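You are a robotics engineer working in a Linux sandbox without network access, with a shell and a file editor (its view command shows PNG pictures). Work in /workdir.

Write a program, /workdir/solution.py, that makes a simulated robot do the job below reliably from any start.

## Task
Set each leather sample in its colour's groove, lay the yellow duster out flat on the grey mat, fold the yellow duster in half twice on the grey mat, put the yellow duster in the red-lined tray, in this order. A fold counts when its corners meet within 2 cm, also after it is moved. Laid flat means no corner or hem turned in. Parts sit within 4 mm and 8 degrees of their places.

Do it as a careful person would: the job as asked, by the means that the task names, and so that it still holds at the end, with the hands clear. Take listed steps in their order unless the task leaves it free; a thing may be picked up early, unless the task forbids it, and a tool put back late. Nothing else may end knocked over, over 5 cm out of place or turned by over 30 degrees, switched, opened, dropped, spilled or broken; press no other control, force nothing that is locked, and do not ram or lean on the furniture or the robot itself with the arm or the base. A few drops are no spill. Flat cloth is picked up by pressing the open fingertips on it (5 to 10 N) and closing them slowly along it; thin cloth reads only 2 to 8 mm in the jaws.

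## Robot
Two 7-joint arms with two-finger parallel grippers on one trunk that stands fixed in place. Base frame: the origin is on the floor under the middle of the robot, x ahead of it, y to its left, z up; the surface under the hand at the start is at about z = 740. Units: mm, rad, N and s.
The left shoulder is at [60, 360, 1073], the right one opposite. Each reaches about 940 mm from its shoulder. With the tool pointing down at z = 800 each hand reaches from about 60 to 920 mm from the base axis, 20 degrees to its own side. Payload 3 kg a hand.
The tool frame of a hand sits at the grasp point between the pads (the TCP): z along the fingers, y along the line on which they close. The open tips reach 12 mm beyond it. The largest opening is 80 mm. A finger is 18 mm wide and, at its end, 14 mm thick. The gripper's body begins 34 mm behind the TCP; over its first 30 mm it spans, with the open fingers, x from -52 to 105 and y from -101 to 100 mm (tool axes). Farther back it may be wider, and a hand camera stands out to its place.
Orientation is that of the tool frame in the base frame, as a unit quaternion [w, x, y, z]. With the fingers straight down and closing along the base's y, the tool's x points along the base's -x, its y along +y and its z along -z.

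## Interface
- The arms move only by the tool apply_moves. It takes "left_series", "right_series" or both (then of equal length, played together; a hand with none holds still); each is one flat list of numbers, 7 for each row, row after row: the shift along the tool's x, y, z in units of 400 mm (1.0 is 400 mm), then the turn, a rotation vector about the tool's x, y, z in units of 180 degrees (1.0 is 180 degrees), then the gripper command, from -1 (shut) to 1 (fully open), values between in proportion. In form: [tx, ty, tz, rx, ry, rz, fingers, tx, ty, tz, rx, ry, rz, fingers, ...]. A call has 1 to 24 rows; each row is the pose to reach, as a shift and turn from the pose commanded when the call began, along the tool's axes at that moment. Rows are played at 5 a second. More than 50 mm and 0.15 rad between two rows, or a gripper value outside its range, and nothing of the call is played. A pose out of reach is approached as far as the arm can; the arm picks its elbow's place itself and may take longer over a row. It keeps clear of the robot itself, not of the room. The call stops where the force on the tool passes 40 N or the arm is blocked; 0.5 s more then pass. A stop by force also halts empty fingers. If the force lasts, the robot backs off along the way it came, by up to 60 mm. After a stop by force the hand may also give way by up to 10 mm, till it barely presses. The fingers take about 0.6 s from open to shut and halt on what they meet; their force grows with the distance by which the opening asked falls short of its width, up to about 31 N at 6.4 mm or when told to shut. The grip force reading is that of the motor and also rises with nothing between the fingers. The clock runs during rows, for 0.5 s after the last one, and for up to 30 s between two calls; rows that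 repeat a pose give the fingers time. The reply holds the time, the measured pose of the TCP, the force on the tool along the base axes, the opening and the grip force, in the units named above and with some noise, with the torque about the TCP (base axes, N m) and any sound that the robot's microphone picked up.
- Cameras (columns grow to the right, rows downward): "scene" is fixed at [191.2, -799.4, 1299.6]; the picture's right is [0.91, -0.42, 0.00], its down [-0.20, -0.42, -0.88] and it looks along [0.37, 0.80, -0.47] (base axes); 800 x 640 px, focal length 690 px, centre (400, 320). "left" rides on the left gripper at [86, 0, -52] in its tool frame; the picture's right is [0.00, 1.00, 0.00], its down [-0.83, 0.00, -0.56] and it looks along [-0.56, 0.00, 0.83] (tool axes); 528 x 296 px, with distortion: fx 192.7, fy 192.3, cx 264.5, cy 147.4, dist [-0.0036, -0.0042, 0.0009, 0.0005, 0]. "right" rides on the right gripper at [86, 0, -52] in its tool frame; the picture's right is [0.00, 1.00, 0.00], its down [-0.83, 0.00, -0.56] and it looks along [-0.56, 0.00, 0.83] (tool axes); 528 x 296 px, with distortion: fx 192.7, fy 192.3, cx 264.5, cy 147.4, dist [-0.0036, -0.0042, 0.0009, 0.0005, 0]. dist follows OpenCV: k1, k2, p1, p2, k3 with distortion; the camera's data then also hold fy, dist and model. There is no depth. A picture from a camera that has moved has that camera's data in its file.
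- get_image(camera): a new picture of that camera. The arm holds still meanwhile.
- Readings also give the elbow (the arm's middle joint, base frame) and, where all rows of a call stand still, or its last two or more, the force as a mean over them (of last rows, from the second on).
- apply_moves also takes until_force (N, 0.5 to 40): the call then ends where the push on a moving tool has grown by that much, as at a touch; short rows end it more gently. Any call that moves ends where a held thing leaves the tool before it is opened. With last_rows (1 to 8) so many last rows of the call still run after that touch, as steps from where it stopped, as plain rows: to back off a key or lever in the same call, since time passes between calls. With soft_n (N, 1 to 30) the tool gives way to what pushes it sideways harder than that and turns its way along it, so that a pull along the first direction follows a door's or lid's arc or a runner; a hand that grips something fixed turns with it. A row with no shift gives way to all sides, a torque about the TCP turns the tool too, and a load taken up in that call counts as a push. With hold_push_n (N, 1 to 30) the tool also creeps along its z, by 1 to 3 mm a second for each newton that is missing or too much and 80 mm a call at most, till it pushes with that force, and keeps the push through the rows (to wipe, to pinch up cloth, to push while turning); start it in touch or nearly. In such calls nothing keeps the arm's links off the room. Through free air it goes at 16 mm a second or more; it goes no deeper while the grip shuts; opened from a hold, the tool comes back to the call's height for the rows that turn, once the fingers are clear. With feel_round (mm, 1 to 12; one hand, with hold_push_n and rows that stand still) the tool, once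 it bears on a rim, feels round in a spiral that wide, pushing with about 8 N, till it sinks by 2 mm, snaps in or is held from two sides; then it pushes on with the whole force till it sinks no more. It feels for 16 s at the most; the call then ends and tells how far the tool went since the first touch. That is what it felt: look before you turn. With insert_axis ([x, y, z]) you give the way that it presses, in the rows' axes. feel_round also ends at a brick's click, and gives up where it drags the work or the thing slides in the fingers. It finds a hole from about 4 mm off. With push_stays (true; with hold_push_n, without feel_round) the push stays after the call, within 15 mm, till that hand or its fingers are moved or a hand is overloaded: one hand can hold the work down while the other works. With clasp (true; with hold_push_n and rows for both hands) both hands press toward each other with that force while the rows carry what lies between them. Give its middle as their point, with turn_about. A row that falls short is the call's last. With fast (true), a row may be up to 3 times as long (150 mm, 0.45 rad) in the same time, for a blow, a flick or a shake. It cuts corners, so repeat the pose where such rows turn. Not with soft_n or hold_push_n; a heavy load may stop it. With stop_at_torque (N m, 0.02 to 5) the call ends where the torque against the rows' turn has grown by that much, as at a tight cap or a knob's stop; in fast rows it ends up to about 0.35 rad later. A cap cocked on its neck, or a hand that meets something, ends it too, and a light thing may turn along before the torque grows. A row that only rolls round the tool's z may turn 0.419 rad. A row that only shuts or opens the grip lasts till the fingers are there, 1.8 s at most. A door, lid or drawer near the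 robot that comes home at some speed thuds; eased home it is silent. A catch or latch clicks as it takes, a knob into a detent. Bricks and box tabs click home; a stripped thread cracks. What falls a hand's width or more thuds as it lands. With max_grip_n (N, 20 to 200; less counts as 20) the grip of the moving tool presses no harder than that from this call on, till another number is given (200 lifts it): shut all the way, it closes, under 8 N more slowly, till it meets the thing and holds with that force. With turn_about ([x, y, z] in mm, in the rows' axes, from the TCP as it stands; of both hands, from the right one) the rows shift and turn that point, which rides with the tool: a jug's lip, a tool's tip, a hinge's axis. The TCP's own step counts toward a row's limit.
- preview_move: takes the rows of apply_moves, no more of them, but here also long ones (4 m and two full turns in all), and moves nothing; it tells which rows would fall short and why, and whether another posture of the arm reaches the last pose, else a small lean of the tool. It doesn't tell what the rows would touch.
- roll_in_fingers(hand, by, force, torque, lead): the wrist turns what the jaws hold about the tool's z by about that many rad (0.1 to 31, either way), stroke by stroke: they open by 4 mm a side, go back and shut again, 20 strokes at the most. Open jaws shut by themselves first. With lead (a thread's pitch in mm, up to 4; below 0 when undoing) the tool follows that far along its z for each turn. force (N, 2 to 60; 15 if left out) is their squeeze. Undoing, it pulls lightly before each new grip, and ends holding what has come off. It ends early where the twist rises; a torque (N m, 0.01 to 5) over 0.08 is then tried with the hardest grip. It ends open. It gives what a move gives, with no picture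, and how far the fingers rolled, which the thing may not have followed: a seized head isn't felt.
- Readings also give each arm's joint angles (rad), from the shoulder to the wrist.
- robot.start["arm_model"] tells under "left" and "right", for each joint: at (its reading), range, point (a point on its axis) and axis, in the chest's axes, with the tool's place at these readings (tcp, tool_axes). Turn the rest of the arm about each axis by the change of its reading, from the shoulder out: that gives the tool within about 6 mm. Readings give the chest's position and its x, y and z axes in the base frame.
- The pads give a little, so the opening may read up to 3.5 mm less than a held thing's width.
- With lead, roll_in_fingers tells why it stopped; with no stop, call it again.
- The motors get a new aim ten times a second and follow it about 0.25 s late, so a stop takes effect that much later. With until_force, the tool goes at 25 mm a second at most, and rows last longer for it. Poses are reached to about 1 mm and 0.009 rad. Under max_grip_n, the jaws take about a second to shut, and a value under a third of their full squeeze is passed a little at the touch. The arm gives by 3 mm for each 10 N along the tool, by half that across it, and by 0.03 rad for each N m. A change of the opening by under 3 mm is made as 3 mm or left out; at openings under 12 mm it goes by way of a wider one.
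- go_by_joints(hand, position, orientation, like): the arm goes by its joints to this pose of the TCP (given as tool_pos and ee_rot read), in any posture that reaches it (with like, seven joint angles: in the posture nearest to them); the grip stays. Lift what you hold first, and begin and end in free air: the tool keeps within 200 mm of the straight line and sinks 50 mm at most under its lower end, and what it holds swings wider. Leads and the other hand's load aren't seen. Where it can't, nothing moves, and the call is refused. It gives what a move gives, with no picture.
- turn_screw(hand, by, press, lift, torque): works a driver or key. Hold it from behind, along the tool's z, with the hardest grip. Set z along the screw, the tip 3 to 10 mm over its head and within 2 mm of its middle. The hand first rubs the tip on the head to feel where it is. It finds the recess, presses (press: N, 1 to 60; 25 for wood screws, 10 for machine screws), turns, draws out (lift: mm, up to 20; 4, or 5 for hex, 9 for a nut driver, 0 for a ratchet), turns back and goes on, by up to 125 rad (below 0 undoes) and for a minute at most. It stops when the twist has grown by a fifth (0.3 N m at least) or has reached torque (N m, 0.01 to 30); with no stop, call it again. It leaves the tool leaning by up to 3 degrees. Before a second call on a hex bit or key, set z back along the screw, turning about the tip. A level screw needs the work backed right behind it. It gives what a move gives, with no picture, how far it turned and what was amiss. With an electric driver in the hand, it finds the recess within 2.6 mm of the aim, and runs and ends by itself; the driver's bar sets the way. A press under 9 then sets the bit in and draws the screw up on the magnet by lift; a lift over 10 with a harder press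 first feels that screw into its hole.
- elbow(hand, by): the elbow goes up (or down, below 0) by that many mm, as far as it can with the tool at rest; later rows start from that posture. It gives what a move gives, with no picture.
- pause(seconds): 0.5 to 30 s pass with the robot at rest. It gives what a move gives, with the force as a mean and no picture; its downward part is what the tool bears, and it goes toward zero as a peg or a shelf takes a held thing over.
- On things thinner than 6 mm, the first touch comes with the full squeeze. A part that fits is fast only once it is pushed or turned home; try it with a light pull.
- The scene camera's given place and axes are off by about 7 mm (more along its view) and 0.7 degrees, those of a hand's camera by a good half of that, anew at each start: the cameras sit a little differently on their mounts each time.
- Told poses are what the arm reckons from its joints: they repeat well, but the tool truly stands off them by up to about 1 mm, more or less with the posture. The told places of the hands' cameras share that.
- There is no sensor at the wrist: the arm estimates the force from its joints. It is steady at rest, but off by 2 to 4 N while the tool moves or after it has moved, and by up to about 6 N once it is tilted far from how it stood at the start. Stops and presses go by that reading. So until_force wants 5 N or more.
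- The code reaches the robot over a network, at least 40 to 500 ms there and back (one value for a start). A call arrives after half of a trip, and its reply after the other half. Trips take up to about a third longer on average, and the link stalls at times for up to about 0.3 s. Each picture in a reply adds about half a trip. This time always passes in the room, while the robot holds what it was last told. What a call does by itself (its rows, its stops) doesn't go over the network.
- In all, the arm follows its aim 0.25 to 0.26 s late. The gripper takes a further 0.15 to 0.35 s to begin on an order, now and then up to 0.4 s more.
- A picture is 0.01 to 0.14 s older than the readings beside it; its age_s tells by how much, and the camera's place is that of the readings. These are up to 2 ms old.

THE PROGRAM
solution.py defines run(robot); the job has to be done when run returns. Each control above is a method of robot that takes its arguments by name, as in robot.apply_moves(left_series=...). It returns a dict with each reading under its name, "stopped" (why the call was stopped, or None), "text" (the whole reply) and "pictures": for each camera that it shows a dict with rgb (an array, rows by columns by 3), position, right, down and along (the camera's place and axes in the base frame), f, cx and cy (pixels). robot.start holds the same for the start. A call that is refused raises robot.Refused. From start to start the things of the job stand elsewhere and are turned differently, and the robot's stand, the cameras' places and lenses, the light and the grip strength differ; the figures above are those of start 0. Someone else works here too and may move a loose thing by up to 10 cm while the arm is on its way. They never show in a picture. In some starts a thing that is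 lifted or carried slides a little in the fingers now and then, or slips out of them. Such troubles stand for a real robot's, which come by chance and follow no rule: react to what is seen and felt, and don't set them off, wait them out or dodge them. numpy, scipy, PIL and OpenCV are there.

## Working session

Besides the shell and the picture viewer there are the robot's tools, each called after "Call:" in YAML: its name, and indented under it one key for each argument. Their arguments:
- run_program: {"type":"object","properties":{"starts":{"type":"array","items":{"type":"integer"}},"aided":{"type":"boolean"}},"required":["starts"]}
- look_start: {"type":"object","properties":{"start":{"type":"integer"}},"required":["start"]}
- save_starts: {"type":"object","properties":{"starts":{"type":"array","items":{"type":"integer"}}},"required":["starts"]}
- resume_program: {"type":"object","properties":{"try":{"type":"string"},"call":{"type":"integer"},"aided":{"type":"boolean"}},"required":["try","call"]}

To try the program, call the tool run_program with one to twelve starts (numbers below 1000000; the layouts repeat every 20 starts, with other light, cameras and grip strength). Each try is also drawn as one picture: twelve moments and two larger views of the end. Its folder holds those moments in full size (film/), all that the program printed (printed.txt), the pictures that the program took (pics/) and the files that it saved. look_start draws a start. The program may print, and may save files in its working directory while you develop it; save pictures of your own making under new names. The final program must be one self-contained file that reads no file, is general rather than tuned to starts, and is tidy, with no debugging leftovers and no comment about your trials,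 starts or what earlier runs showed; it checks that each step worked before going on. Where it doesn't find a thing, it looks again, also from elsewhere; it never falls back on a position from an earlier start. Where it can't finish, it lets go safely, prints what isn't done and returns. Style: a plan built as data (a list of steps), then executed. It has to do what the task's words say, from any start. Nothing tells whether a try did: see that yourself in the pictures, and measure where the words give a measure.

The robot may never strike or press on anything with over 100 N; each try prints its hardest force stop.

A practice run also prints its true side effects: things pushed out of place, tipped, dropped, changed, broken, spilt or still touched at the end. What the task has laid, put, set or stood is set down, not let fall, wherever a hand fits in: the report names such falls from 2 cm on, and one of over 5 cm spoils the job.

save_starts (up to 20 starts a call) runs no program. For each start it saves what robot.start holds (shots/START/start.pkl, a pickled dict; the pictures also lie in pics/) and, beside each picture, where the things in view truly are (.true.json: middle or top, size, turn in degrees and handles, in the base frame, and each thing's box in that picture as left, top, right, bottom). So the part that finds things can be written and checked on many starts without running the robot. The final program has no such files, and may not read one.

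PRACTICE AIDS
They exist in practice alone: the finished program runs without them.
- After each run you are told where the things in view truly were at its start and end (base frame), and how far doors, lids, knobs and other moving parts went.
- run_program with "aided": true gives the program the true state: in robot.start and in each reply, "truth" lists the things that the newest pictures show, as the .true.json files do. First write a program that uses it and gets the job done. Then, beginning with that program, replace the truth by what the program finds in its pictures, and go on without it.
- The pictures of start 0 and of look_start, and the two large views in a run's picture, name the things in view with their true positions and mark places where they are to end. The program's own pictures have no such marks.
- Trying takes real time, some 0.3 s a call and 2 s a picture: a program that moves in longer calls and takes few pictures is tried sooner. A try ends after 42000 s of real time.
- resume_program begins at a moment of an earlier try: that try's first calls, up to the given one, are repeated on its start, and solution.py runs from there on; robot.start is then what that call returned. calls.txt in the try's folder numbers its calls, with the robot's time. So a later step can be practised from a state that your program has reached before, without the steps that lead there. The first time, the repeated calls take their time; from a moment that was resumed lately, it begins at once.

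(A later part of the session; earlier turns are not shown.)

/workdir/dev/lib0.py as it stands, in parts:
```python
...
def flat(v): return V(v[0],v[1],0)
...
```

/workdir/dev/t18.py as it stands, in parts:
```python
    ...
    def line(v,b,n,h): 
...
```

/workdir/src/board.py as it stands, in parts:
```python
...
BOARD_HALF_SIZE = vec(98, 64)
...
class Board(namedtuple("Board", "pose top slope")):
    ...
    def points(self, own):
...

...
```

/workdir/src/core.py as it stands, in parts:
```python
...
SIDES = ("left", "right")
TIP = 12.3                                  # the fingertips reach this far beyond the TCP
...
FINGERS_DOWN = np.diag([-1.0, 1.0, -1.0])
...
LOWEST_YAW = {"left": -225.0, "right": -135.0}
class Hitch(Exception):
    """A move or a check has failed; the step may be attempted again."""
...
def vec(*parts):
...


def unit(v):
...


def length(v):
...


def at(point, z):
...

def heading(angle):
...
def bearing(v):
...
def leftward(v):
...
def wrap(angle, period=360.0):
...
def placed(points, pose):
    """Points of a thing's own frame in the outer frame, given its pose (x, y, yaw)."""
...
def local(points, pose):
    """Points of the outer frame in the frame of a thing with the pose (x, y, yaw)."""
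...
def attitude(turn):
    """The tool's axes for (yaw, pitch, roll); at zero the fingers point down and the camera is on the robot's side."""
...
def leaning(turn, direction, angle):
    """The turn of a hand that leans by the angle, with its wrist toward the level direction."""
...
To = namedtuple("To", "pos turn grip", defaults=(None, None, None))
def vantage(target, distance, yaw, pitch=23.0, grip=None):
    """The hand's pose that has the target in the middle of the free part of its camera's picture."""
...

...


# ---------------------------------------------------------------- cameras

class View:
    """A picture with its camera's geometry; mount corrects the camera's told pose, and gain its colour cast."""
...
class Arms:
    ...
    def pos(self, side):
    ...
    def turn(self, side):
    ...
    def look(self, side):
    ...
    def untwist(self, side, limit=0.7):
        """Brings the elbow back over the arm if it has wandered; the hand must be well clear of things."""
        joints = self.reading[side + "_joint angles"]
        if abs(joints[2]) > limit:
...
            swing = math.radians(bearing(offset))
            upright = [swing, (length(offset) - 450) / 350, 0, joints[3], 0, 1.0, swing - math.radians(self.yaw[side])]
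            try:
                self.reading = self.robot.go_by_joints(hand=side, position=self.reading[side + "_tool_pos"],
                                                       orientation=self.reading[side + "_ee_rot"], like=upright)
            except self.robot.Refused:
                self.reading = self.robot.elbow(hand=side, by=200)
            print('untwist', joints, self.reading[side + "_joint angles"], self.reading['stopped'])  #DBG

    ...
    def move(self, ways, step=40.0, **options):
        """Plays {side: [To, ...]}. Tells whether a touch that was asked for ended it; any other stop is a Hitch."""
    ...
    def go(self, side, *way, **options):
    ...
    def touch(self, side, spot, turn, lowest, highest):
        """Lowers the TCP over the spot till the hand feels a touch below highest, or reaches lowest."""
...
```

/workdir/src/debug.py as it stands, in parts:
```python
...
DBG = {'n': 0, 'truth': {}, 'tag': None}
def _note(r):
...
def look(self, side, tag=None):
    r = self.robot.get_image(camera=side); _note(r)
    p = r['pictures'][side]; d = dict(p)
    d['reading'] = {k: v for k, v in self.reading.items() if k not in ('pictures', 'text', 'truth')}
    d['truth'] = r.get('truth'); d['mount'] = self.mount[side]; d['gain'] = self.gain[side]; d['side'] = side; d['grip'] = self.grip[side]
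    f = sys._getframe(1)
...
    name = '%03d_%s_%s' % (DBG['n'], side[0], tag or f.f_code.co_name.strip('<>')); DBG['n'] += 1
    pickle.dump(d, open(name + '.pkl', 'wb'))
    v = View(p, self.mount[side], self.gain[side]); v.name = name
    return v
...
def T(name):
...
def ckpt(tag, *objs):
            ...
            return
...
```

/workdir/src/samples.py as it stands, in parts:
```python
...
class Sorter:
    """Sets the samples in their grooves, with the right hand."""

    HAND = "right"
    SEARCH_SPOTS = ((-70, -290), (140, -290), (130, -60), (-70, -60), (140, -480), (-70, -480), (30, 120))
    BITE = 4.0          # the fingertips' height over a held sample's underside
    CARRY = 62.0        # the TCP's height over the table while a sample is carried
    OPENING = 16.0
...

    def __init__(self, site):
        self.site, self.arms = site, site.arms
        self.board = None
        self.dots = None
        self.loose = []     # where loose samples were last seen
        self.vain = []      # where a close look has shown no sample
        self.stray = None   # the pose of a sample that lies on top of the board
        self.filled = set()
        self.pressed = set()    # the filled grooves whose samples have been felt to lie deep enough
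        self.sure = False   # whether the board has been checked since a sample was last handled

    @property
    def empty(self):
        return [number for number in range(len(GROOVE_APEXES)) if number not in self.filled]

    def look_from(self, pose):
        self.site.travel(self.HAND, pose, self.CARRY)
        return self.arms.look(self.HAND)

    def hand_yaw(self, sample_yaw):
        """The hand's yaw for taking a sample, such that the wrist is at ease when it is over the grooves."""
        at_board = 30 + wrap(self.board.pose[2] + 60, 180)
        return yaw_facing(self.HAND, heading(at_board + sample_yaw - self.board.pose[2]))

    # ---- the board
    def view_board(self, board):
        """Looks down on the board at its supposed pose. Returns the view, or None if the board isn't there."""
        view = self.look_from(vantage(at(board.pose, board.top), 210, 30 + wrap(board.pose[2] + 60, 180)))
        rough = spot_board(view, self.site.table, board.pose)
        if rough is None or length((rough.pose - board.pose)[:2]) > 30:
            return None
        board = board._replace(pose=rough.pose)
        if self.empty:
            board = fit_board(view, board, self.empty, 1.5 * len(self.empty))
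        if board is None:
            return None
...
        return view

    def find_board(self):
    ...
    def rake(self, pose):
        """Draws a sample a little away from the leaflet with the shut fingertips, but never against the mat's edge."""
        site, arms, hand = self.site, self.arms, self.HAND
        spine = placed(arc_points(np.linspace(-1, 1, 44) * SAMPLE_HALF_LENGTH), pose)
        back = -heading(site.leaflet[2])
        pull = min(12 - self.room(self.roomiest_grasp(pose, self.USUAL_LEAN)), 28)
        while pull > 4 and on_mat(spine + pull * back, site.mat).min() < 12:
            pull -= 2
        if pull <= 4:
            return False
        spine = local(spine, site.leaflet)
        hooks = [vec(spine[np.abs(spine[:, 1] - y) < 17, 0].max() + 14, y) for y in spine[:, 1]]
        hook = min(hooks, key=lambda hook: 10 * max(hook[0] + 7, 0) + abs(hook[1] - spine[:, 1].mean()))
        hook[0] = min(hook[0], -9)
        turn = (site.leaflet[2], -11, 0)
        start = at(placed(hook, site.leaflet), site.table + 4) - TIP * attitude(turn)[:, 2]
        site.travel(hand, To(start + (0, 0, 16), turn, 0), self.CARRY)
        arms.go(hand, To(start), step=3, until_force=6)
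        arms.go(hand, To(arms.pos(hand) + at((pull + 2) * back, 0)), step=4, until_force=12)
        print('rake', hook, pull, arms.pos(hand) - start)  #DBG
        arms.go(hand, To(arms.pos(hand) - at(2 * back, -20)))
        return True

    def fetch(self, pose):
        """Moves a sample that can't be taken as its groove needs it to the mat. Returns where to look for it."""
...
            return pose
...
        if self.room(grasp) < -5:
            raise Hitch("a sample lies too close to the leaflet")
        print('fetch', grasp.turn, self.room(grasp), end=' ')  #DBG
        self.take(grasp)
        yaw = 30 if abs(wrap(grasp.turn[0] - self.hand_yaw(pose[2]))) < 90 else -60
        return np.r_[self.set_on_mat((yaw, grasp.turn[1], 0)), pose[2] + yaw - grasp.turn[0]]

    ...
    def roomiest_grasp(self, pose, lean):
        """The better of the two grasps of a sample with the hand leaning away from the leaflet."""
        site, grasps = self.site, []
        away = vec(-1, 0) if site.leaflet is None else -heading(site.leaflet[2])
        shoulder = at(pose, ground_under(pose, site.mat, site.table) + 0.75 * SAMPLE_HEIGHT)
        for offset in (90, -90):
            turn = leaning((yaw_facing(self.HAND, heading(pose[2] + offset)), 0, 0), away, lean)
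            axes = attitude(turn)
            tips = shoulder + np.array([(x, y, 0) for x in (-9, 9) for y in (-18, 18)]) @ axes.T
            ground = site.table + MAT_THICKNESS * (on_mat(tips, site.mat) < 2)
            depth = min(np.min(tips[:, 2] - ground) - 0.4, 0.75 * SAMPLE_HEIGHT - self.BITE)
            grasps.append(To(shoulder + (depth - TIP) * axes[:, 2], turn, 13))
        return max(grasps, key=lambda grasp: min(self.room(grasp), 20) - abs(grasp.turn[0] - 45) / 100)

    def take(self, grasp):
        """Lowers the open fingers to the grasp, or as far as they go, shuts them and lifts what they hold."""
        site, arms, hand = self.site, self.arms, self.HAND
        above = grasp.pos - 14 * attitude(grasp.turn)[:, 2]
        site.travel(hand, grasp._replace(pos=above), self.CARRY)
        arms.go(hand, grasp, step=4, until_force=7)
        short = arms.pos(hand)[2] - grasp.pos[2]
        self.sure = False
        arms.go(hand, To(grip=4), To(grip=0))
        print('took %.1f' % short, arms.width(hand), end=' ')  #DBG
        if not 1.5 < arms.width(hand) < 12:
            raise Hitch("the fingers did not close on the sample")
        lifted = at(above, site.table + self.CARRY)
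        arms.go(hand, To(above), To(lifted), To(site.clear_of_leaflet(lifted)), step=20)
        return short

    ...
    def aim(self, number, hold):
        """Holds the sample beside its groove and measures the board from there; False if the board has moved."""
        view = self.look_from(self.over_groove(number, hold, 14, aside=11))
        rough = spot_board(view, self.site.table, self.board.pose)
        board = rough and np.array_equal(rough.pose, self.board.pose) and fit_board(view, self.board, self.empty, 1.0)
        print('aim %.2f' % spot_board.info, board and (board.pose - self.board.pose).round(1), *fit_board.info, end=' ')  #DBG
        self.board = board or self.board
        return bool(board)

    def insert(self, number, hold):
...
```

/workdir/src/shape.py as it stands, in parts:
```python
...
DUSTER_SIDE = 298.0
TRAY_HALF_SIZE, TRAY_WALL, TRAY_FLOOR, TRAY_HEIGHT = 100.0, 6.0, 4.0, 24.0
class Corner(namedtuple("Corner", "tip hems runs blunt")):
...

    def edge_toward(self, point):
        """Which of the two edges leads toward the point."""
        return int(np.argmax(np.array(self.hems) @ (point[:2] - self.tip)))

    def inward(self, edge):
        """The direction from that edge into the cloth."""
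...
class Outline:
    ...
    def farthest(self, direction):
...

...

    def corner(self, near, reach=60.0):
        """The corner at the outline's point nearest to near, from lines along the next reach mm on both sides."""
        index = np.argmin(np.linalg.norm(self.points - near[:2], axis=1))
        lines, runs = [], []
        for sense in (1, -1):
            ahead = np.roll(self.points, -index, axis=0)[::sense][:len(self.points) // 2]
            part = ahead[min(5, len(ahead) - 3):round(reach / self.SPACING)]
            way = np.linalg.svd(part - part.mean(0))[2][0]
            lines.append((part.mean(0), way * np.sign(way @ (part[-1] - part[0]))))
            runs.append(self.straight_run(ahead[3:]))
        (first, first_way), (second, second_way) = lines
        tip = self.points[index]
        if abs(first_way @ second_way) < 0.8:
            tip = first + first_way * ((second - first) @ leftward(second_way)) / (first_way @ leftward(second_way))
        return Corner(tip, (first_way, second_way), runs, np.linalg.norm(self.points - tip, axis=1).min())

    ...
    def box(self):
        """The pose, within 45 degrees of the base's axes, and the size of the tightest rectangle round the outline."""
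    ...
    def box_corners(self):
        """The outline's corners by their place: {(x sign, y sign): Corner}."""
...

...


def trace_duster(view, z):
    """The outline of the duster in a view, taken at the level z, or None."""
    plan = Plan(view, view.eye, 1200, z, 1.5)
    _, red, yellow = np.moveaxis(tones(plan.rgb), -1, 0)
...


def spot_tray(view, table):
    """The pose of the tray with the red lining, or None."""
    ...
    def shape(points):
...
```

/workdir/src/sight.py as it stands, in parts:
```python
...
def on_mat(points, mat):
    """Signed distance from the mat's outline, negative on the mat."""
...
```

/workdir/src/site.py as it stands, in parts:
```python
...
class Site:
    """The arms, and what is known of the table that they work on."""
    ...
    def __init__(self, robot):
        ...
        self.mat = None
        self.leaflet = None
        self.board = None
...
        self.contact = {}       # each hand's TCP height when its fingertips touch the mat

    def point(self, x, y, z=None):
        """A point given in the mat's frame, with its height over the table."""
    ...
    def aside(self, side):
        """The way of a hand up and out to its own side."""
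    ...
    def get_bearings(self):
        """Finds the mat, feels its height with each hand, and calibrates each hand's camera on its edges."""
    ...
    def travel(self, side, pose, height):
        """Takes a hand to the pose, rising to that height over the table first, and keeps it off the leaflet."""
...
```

```bash
cd /workdir/src; python3 - <<'E'
s=open('samples.py').read()
s=s.replace("    LEANS = (0, 6, 11, 16, 21)\n","    USUAL_LEAN, MOST_LEAN = 12, 20\n")
s=s.replace("self.roomiest_grasp(pose, self.LEANS[-2])","self.roomiest_grasp(pose, self.USUAL_LEAN)")
s=s.replace('''        grasps = [self.roomiest_grasp(pose, lean) for lean in self.LEANS]
        if self.room(grasps[-2]) < 3 and self.rake(pose):
            return pose
        grasp = next((grasp for grasp in grasps if self.room(grasp) > 3), grasps[-1])
''','''        if self.room(self.roomiest_grasp(pose, self.USUAL_LEAN)) < 2 and self.rake(pose):
            return pose
        grasps = [self.roomiest_grasp(pose, lean) for lean in range(self.MOST_LEAN + 1)]
        grasp = next((grasp for grasp in grasps if self.room(grasp) > 2), grasps[-1])
''')
s=s.replace("pull = min(14 - self.room(","pull = min(12 - self.room(")
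s=s.replace("for x in (-9, 9) for y in (-20, 20)]","for x in (-9, 9) for y in (-18, 18)]")
s=s.replace('''        arms.go(hand, To(grip=4), To(grip=0))
''','''        arms.go(hand, To(at(arms.pos(hand), grasp.pos[2] + min(short, max(short - 1, 0))), grip=4), To(grip=0))
''' if False else '''        arms.go(hand, To(grip=4), To(grip=0))
''')
s=s.replace('''        self.board = board
        return view
''','''        self.board, self.site.board = board, board.pose
        return view
''')
open('samples.py','w').write(s)

s=open('site.py').read()
s=s.replace('''        self.leaflet = None
''','''        self.leaflet = None
        self.board = None
        self.tray = None
''',1)
open('site.py','w').write(s)

s=open('core.py').read()
s=s.replace('''SHOULDERS = {"left": (60.0, 360.0), "right": (60.0, -360.0)}''','''SHOULDERS = {"left": (60.0, 360.0, 1073.0), "right": (60.0, -360.0, 1073.0)}''')
s=s.replace("offset = self.pos(side)[:2] - SHOULDERS[side]","offset = (self.pos(side) - SHOULDERS[side])[:2]")
s=s.replace('''

# ---------------------------------------------------------------- cameras''','''

def within_reach(side, pose):
    wrist = pose.pos - 210 * attitude(pose.turn)[:, 2]
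    return length(wrist - SHOULDERS[side]) < 790


# ---------------------------------------------------------------- cameras''')
open('core.py','w').write(s)
E
cat > cloth.py <<'E'


# ---------------------------------------------------------------- the duster: grips and strokes

HANDS = (("left", 1), ("right", -1))


class ClothHands:
    """The ways in which the hands look at, take, lay down and smooth the duster."""

    SEARCH_SPOTS = ((150, 280), (0, 0), (-60, 280), (100, -200), (220, 420))

    def __init__(self, site):
        self.site, self.arms = site, site.arms
        self.spot = None    # where the duster is thought to be

    def holds(self, side):
        return self.arms.grip[side] < 8 and self.arms.width(side) > 0.7

    def look_down(self, spot, distance):
        """A view of the spot with the left camera, from as nearly straight above as the arm reaches."""
        site = self.site
        poses = [vantage(at(spot, site.table), distance, site.mat[2], pitch, 44) for pitch in range(23, -18, -5)]
        site.travel("left", next((pose for pose in poses if within_reach("left", pose)), poses[-1]), 90)
        return self.arms.look("left")

    def survey(self, distance=430):
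        """The duster's whole outline, seen from above with the hands out of the way."""
        site, arms = self.site, self.arms
        arms.move({"right": site.aside("right"), "left": site.aside("left")[:1]})
        arms.untwist("right")
        for spot in [self.spot] * (self.spot is not None) + [site.point(*spot) for spot in self.SEARCH_SPOTS]:
            for _ in range(3):
                outline = trace_duster(self.look_down(spot, distance), site.table + 4)
                if outline is None:
                    break
                centred = length(outline.middle - spot[:2]) < distance / 5
                spot = outline.middle
                if outline.whole and centred:
                    self.spot = spot
                    dbg_cloth(self, outline)  #DBG
                    return outline
                distance += 0 if outline.whole or not centred else 70
        raise Hitch("the yellow duster is not found")

    def glance(self, spot):
        """The outline as far as it can be seen while the right hand holds on to the duster."""
        outline = trace_duster(self.look_down(spot, 430), self.site.table + 4)
        if outline is None or not self.holds("right"):
            raise Hitch("the duster is not where it was laid")
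        dbg_cloth(self, outline)  #DBG
        return outline

    def press(self, side, spot, turn, opening, hover=50):
        """Sets the fingertips on the cloth at the spot. Returns the TCP's place at the touch."""
        site, arms = self.site, self.arms
        spot = spot[:2] - TIP * attitude(turn)[:2, 2]
        level = site.contact[side] + 9 * math.sin(math.radians(abs(turn[1])))
        site.travel(side, To(at(spot, level + 12), turn, opening), hover + TIP)
        return arms.touch(side, spot, turn, level - 4, level + 8)

    def pinch(self, side, spot, turn, opening=44, drift=(0, 0), hover=50):
        """Presses the open fingertips on the cloth and shuts them slowly along it; drift steers where they meet."""
        start = self.press(side, spot, turn, opening, hover) - (0, 0, 1)
        print('z%.1f' % (start[2] + 1 - self.site.contact[side]), end=' ')  #DBG
        widths = list(np.linspace(opening, 10, 1 + round((opening - 10) / 4))[1:]) + [10, 10, 0, 0, 0, 0]
        rises = [0] * (len(widths) - 4) + [3, 6, 8, 9]
        rub = 0.6 * attitude(turn)[:, 0]
        self.arms.go(side, *(To(start + at(drift, 0) * (opening - width) / 2 + rub * (-1) ** i + (0, 0, rise), turn, width)
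                             for i, (width, rise) in enumerate(zip(widths, rises))))
        print('w%.1f' % self.arms.width(side), end=' ')  #DBG
        if not self.holds(side):
            raise Hitch("the fingers did not catch the cloth")

    def scoop(self, side, point, along, inward, natural):
        """Takes a hem at the point, shutting across it; of the two ways round, the yaw nearer to natural."""
        yaw = natural + wrap(bearing(along) - natural, 180)
        self.pinch(side, point + 12 * inward, (yaw, 0, 0), drift=0.75 * inward)

    def scoop_corner(self, side, corner, edge, natural):
        self.scoop(side, corner.tip + 16 * corner.hems[edge], corner.hems[edge], corner.inward(edge), natural)

    def release(self, side):
        here = self.arms.pos(side)
        self.arms.go(side, To(grip=20), To(grip=50), To(here + (0, 0, 1), grip=60), To(here + (0, 0, 70)), step=20)

    def pair(self, frame, x, z, span, grip=None, pitch=0.0):
        """Both hands facing each other, span apart across the frame's x axis, at that height over the table."""
        return {side: To(at(placed(vec(x, sign * span / 2), frame), self.site.table + z),
                         (frame[2] - sign * 90, pitch, 0), grip) for side, sign in HANDS}

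    def both(self, *pairs, step):
        self.arms.move({side: [pair[side] for pair in pairs] for side in SIDES}, step)

    def between_hands(self):
        """The frame of pair() that the hands stand in, and their span."""
        left, right = (self.arms.pos(side)[:2] for side in SIDES)
        return np.r_[(left + right) / 2, wrap(bearing(left - right) - 90)], length(left - right)

    def raise_and_carry(self, frame, x, z, span, pitch=0.0, rise_first=1.0):
        """Lifts what both hands hold and takes it to x of the frame; a share rise_first of the lift comes first."""
        start, _ = self.between_hands()
        goal = np.r_[placed(vec(x, 0), frame), frame[2]]
        count = max(4, math.ceil(abs(goal[2] - start[2]) / 6))
        low = self.arms.pos("left")[2] - self.site.table
        heights = np.linspace(low + rise_first * (z - low), z, count + 1)
        self.both(*(self.pair(between, 0, height, span, pitch=pitch)
                    for between, height in zip(np.linspace(start, goal, count + 1), heights)), step=24)

    def wipe_off(self, frame, x, span, distance):
        """Opens the fingers while they stroke on by the distance, which smooths the part that they held."""
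        way = np.sign(distance)
        self.both(*(self.pair(frame, x + shift, z, span, grip) for shift, z, grip in (
            (2 * way, 23, 15), (4 * way, 23, 40), (0.65 * distance, 21, 60), (distance, 21, 60), (distance, 60, 60))),
            step=10)

    def let_go(self):
        """Lowers whatever the hands hold to just over the table, opens them and raises them."""
        site, arms = self.site, self.arms
        holding = [side for side in SIDES if self.holds(side)]
        if holding:
            shift = site.point(0, 0) - np.mean([arms.pos(side) for side in holding], axis=0)
            shift *= min(arms.pos(side)[2] for side in holding) > site.table + 100
            arms.move({side: [To(at(arms.pos(side) + shift, arms.pos(side)[2])),
                              To(at(arms.pos(side) + shift, site.table + 45))] for side in holding}, step=25)
        arms.move({side: [To(arms.pos(side) + (0, 0, 4), grip=30), To(grip=60), To(arms.pos(side) + (0, 0, 5))]
                   + site.aside(side)[:1] for side in SIDES}, step=25)


# ---------------------------------------------------------------- the duster: spreading, folding, putting away

class Folder(ClothHands):
    """Lays the duster out flat, folds it twice and puts it in the tray."""

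    FAR_LIMIT = 165.0   # how far beyond the mat's middle a low hand may go
    PITCH = -13.0       # keeps the wrists apart when the hands work close together

    def __init__(self, site):
        super().__init__(site)
        self.outline = None     # as last seen; None once the duster has been handled
        self.folds = 0

    def seen(self):
        if self.outline is None:
            self.outline = self.survey(260 if self.folds else 430)
        return self.outline

    def handle(self):
        """The present outline, which is forgotten since the duster is about to be moved."""
        outline, self.outline = self.seen(), None
        return outline

    def find_tray(self):
        site = self.site
        self.arms.move({"right": site.aside("right")})
        for spot in [site.tray] * (site.tray is not None) + [site.point(*spot) for spot in self.SEARCH_SPOTS[2::-1]]:
            for distance in (340, 260, 260):
                pose = spot_tray(self.look_down(spot, distance), site.table)
                if pose is None:
                    break
                if distance < 300 and length(pose[:2] - spot[:2]) < 25:
                    site.tray = pose
                    print('tray', (pose - np.r_[T('red-lined')['centre'][:2], T('red-lined')['yaw'] + 90]).round(1), self.lane() - site.mat)  #DBG
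                    return
                spot = pose
        raise Hitch("the red-lined tray is not found")

    def lane(self):
        """The frame along whose x axis the duster is laid: on the mat, and between the board and the tray."""
        site = self.site
        square = np.array([(1, 1), (1, -1), (-1, 1), (-1, -1)])
        right = local(placed(square * BOARD_HALF_SIZE, site.board), site.mat)[:, 1].max() + 158
        left = local(placed(square * TRAY_HALF_SIZE, site.tray), site.mat)[:, 1].min() - 158
        y = np.clip(-0.2 * site.mat[1], right, left) if right < left else (right + left) / 2
        return np.r_[site.point(0, np.clip(y, -40, 40))[:2], site.mat[2]]

    # ---- from a heap to an open sheet

    def trail(self, side, hang, end, yaw):
        """Lets the duster hang from one hand, and lays it down in a line. Returns the way to its tail."""
        site, arms = self.site, self.arms
        hang, end = site.point(*hang), site.point(*end)
        here = arms.pos(side)
        arms.go(side, To(at(here + 0.2 * (hang - here), site.table + 200)),
                To(at(here + 0.5 * (hang - here), hang[2]), (yaw, 0, 0)), To(hang), To(hang + (0, 0, 1)), step=30)
        arms.go(side, To(end - at(40 * unit((end - hang)[:2]), -15)), To(end), step=22)
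        self.spot = (end + 200 * unit(at(hang - end, 0)))[:2]
        return unit((hang - end)[:2])

    def open_up(self):
        """Finds two corners of one hem by letting the duster hang, since its lowest point is always a corner."""
        site, arms, lane = self.site, self.arms, self.lane()
        heap = self.handle()
        self.pinch("left", heap.middle, (site.mat[2], 0, 0), 60, hover=90)
        tailward = self.trail("left", (-75, -55, 400), (170, 270, 30), site.mat[2])
        self.release("left")

        rope = self.survey()
        first = rope.corner(rope.farthest(tailward), 45)
        print('A', round(first.angle), np.round(first.runs), round(first.blunt), dbg_corner(first.tip), end=' ')  #DBG
        arms.move({"left": site.aside("left")})
        self.scoop_corner("right", first, int(np.argmax(first.runs)), site.mat[2] + 50)
        tailward = self.trail("right", (-130, 165, 450), (150, -200, 28), site.mat[2] + 37)

        kite = self.glance(site.point(-40, 110))
        opposite = kite.corner(kite.farthest(tailward))
        edge = int(np.argmax(opposite.runs))
        reach = length(opposite.tip - arms.pos("right")[:2])
        print('C', round(opposite.angle), np.round(opposite.runs), round(opposite.blunt), round(reach), dbg_corner(opposite.tip), end=' ')  #DBG
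        if reach < 335 or opposite.runs[edge] < 60:
            raise Hitch("the duster does not hang from a corner")
        # Held beside the opposite corner, the sheet doubles unevenly and a neighbouring corner hangs lowest.
        beside = opposite.tip + np.clip(opposite.runs[edge] - 10, 70, 100) * opposite.hems[edge]
        self.scoop("left", kite.nearest(beside), opposite.hems[edge], opposite.inward(edge), site.mat[2] - 60)
        self.hang_and_lay(lane, 305, -160, 140)
        self.release("left")

        sail = self.glance(placed(vec(0, 130), lane))
        held = arms.pos("right")[:2]
        second = sail.corner(sail.farthest(-heading(lane[2])), 50)
        print('D', round(second.angle), np.round(second.runs), round(second.blunt), round(length(second.tip - held)), dbg_corner(second.tip), end=' ')  #DBG
        if length(second.tip - held) < 225:
            raise Hitch("no second corner has come free")
        self.scoop_corner("left", second, second.edge_toward(held), site.mat[2] - 50)
        self.lay_out(1, 256)

    def hang_and_lay(self, frame, span, start, end):
        """Hangs the duster from both hands at x = start and draws it down on to the mat, to x = end."""
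        way = np.sign(end - start)
        while not all(within_reach(*item) for item in self.pair(frame, start, 295, span).items()):
            start -= 5
        self.raise_and_carry(frame, start, 295, span, rise_first=0.4)
        self.both(self.pair(frame, end - 40 * way, 38, span), self.pair(frame, end, 23, span), step=22)
        self.spot = placed(vec(end - 130 * way, 0), frame)

    def lay_out(self, way, span):
        """Lays down the duster, held by the corners of a hem, away from the robot (way 1) or toward it (-1)."""
        lane, end = self.lane(), self.FAR_LIMIT - 40 if way > 0 else -150
        self.hang_and_lay(lane, span, end - 320 * way, end)
        self.wipe_off(lane, end, span, 40 * way)

    # ---- from an open sheet to a flat one

    def is_flat(self):
        outline = self.seen()
        corners = outline.box_corners().values()
        return (outline.cover > 0.93 and outline.box()[1].min() > DUSTER_SIDE - 10 and outline.dent() < 9
                and all(corner.flaw < 8 for corner in corners) and on_mat(outline.points, self.site.mat).max() < 0)

    def hem(self, outline, way):
        """The corners of the far (way 1) or near (-1) hem, the direction from right to left, and the one outward."""
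        corners = outline.box_corners()
        ends = {side: corners[way, sign] for side, sign in HANDS}
        along = unit(ends["left"].tip - ends["right"].tip)
        return ends, along, -way * leftward(along)

    def slide(self, way):
        """Draws the sheet along the mat by the corners of a hem, which pulls out creases and turned-in edges."""
        site, outline = self.site, self.handle()
        ends, along, outward = self.hem(outline, way)
        room = 188 - max(way * local(corner.tip, site.mat)[0] for corner in ends.values())
        distance = min(room, 65)
        turns = {side: (bearing(outward * way) - sign * 90, 0, 0) for side, sign in HANDS}
        spots = {side: ends[side].tip - 18 * sign * along - 22 * outward for side, sign in HANDS}
        self.arms.move({side: [To(at(spots[side], site.table + 70), turns[side], 0)] for side in SIDES})
        starts = {side: self.press(side, spots[side], turns[side], 0) - (0, 0, 0.5) for side in SIDES}
        self.arms.move({side: [To(starts[side] + at(shift * outward + 6 * sign * along, rise))
                               for shift, rise in ((10, 0), (distance, 0), (distance, 25))] for side, sign in HANDS}, 8)
        print('slide', way, round(distance), end=' ')  #DBG

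    def lay_again(self, way):
        """Takes the sheet up by the corners of a hem and lays it down afresh."""
        ends, along, outward = self.hem(self.handle(), way)
        turns = {side: (bearing(outward * way) - sign * 90, 0, 0) for side, sign in HANDS}
        self.arms.move({side: [To(at(ends[side].tip, self.site.table + 90), turns[side], 44)] for side in SIDES})
        for (side, _), other in zip(HANDS, ("right", "left")):
            self.scoop_corner(side, ends[side], ends[side].edge_toward(ends[other].tip), turns[side][0])
        print('again', way, round(self.between_hands()[1]), end=' ')  #DBG
        self.lay_out(way, np.clip(self.between_hands()[1] + 2, 250, 262))

    def spread(self):
        """Brings the duster one stage nearer to lying flat."""
        self.folds = 0
        if self.site.tray is None:
            self.find_tray()
        outline = self.seen()
        flaws = {}
        for way in (1, -1):
            ends = list(self.hem(outline, way)[0].values())
            flaws[way] = sum(corner.flaw for corner in ends) + max(DUSTER_SIDE - 8 - length(ends[0].tip - ends[1].tip), 0) / 2
        way = min(flaws, key=flaws.get)
        print('flaws', {k: round(v) for k, v in flaws.items()}, end=' ')  #DBG
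        if outline.cover < 0.55 or flaws[way] > 70:
            self.open_up()
            way = -1
        else:
            self.lay_again(way)
            way = -way
        outline = self.seen()
        if outline.cover > 0.8 and all(corner.flaw < 12 for corner in self.hem(outline, way)[0].values()):
            self.slide(way)

    # ---- folding

    def fold_first(self):
        """Lifts the sheet by the middles of its side hems and lays it down doubled, the lower layer a little longer."""
        site, outline, lane = self.site, self.handle(), self.lane()
        corners = outline.box_corners()
        middles = {side: outline.nearest((corners[1, sign].tip + corners[-1, sign].tip) / 2) for side, sign in HANDS}
        along = unit(middles["left"] - middles["right"])
        turns = {side: (bearing(along) - 90 - sign * 90, 0, 0) for side, sign in HANDS}
        self.arms.move({side: [To(at(middles[side], site.table + 90), turns[side], 46)] for side in SIDES})
        for side, sign in HANDS:
            self.pinch(side, middles[side] - 18 * sign * along + self.OVERLAP / 2 * leftward(along), turns[side], 46)
        span = self.between_hands()[1] - 1
        self.raise_and_carry(lane, -150, 165, span)
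        self.both(self.pair(lane, -150, 164, span), self.pair(lane, -10, 38, span), self.pair(lane, 35, 23, span), step=15)
        self.wipe_off(lane, 35, span, 45)
        self.spot, self.folds = placed(vec(-25, 0), lane), 1

    OVERLAP = 7.0

    def fold_second(self):
        """Lifts the strip by the middles of its long edges, turns it and lays it down doubled."""
        site, outline, lane = self.site, self.handle(), self.lane()
        corners = outline.box_corners()
        hem, crease = (outline.nearest((corners[way, 1].tip + corners[way, -1].tip) / 2) for way in (-1, 1))
        across = unit(crease - hem)
        turns = {"left": (bearing(across), self.PITCH, 0), "right": (bearing(across) + 180, self.PITCH, 0)}
        self.arms.move({"left": [To(at(hem - 40 * across, site.table + 110), turns["left"], 48)],
                        "right": [To(at(crease - 250 * leftward(across), site.table + 160), turns["right"], 48)]})
        self.pinch("left", hem + 12 * across, turns["left"], 48)
        self.arms.look("left", 'hem'); dbg_cloth(self)  #DBG
        self.pinch("right", crease - 12 * across, turns["right"], 48, hover=40)
        span = self.between_hands()[1] + 2
        self.raise_and_carry(lane, -130, 165, span, self.PITCH)
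        self.lay_folded(lane, span, (-130, 164), (10, 41), (55, 24))
        self.spot, self.folds = placed(vec(-10, 0), lane), 2

    def lay_folded(self, frame, span, *way):
        self.both(*(self.pair(frame, x, z, span, pitch=self.PITCH) for x, z in way), step=14)
        x, z = way[-1]
        self.both(*(self.pair(frame, x, z + rise, span, grip, self.PITCH)
                    for rise, grip in ((0, 15), (0, 38), (1, 38), (50, 38))), step=10)

    def put_away(self):
        """Takes the folded duster by both ends of its last crease and lays it in the tray."""
        site, arms = self.site, self.arms
        self.find_tray()
        self.outline = None
        ends, along, outward = self.hem(self.handle(), 1)
        crease = np.r_[(ends["left"].tip + ends["right"].tip) / 2, bearing(outward)]
        span = length(ends["left"].tip - ends["right"].tip) - 18
        # The outer fingers, a little lower than the inner ones, push the crease into the jaws.
        grasps = {side: pose._replace(turn=leaning(pose.turn, outward, 2))
                  for side, pose in self.pair(crease, -5, 70, span, 38, self.PITCH).items()}
        arms.move({side: [pose._replace(pos=pose.pos + at(90 * sign * along, 60)), pose]
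                   for (side, sign), pose in zip(HANDS, grasps.values())})
        starts = {side: self.press(side, pose.pos + TIP * attitude(pose.turn)[:, 2], pose.turn, 38) - (0, 0, 1)
                  for side, pose in grasps.items()}
        stroke = [(0.45 * (38 - width), 0, width) for width in np.linspace(38, 8, 9)[1:]]
        stroke += [(14.5, 0, 8), (13.5, 0, 8), (14.5, 0, 8)] + [(15.5, rise, 0) for rise in (2, 5, 7, 8)]
        arms.move({side: [To(starts[side] + at(-shift * outward, rise), grip=width) for shift, rise, width in stroke]
                   for side in SIDES})
        print('regrasp', arms.width("left"), arms.width("right"), end=' ')  #DBG
        if not all(map(self.holds, SIDES)):
            raise Hitch("the fingers did not catch the folded duster")
        self.both(self.pair(crease, -78, 110, span, pitch=self.PITCH), step=20)
        self.raise_and_carry(site.tray, -110, 190, span, self.PITCH)
        self.lay_folded(site.tray, span, (-100, 160), (20, 45), (52, 28))
        self.spot = site.tray[:2]
E
python3 - <<'E'
s=open('/workdir/src/shape.py').read()
s=s.replace('''    def edge_toward(''','''    @property
    def flaw(self):
        """How much, roughly in mm, it differs from a square corner that lies flat."""
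        return self.blunt + max(abs(self.angle - 90) - 5, 0) / 2

    def edge_toward(''')
s=s.replace('''    def corner(self, near''','''    def nearest(self, point):
        return self.points[np.argmin(np.linalg.norm(self.points - point[:2], axis=1))]

    def corner(self, near''')
s=s.replace('''

def trace_duster''','''
    def dent(self):
        """How far the outline strays from the straight lines between its four corners."""
        tips = np.array([corner.tip for corner in self.box_corners().values()], np.float32)
        return max(abs(cv2.pointPolygonTest(tips, tuple(point), True)) for point in self.points[::3])


def trace_duster''')
open('/workdir/src/shape.py','w').write(s)
s=open('/workdir/src/debug.py').read()
s=s.replace("if f.f_code.co_name == 'look_from': f = f.f_back","while f.f_code.co_name in ('look_from', 'look_down', 'survey', 'glance', 'seen', 'handle'): f = f.f_back")
s+='''def dbg_corner(tip):
    c = np.array(T('yellow')['own_corners']); d = np.linalg.norm(c[:, :2] - tip, axis=1)
    return '#%d:%.0f' % (d.argmin(), d.min())
def dbg_cloth(f, o=None):
    t = T('yellow'); c = np.array(t['own_corners'])
    g = sorted(round(length(c[i] - c[j])) for i, j in ((0, 3), (1, 2), (0, 1), (2, 3), (0, 2), (1, 3)))
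    s = '[%d t%.0f open %.2f' % (DBG['n'] - 1, f.arms.reading['time_s'], t['lies_open'])
    if o is not None:
        s += ' cov %.2f' % o.cover
        if o.cover > 0.7 or f.folds: s += ' box %d %d@%d,%d dent %.0f fl %s' % (*o.box()[1], *local(o.box()[0], f.site.mat), o.dent(), ' '.join('%.0f' % k.flaw for k in o.box_corners().values()))
    if f.folds: s += ' gaps ' + ' '.join(map(str, g[:2] if g[-1] > 200 else g))
    print(s + ']')
'''
open('/workdir/src/debug.py','w').write(s)
E
cat > x5.py <<'E'
def run(robot):
    _note(robot.start)
    site = Site(robot); fo = Folder(site); so = Sorter(site)
    site.get_bearings()
    B = T('grooved'); site.board = vec(*B['centre'][:2], B['yaw'])
    try:
        for n in range(6):
            try:
                if fo.is_flat(): break
                fo.spread()
            except Hitch as e:
                print('HITCH', e); fo.outline = None; fo.let_go()
        else: return
        fo.outline = None; ckpt('flat', site, fo)
        fo.fold_first(); ckpt('f1', site, fo); fo.fold_second(); ckpt('f2', site, fo); fo.seen(); fo.put_away(); fo.seen()
    except Hitch as e: print('HITCH', e); fo.let_go()
    finally: print(site.arms.reading['time_s'], round(_time.time() - _T0))
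E
./build.sh core.py sight.py board.py site.py samples.py shape.py cloth.py debug.py x5.py
```

```text
built
```

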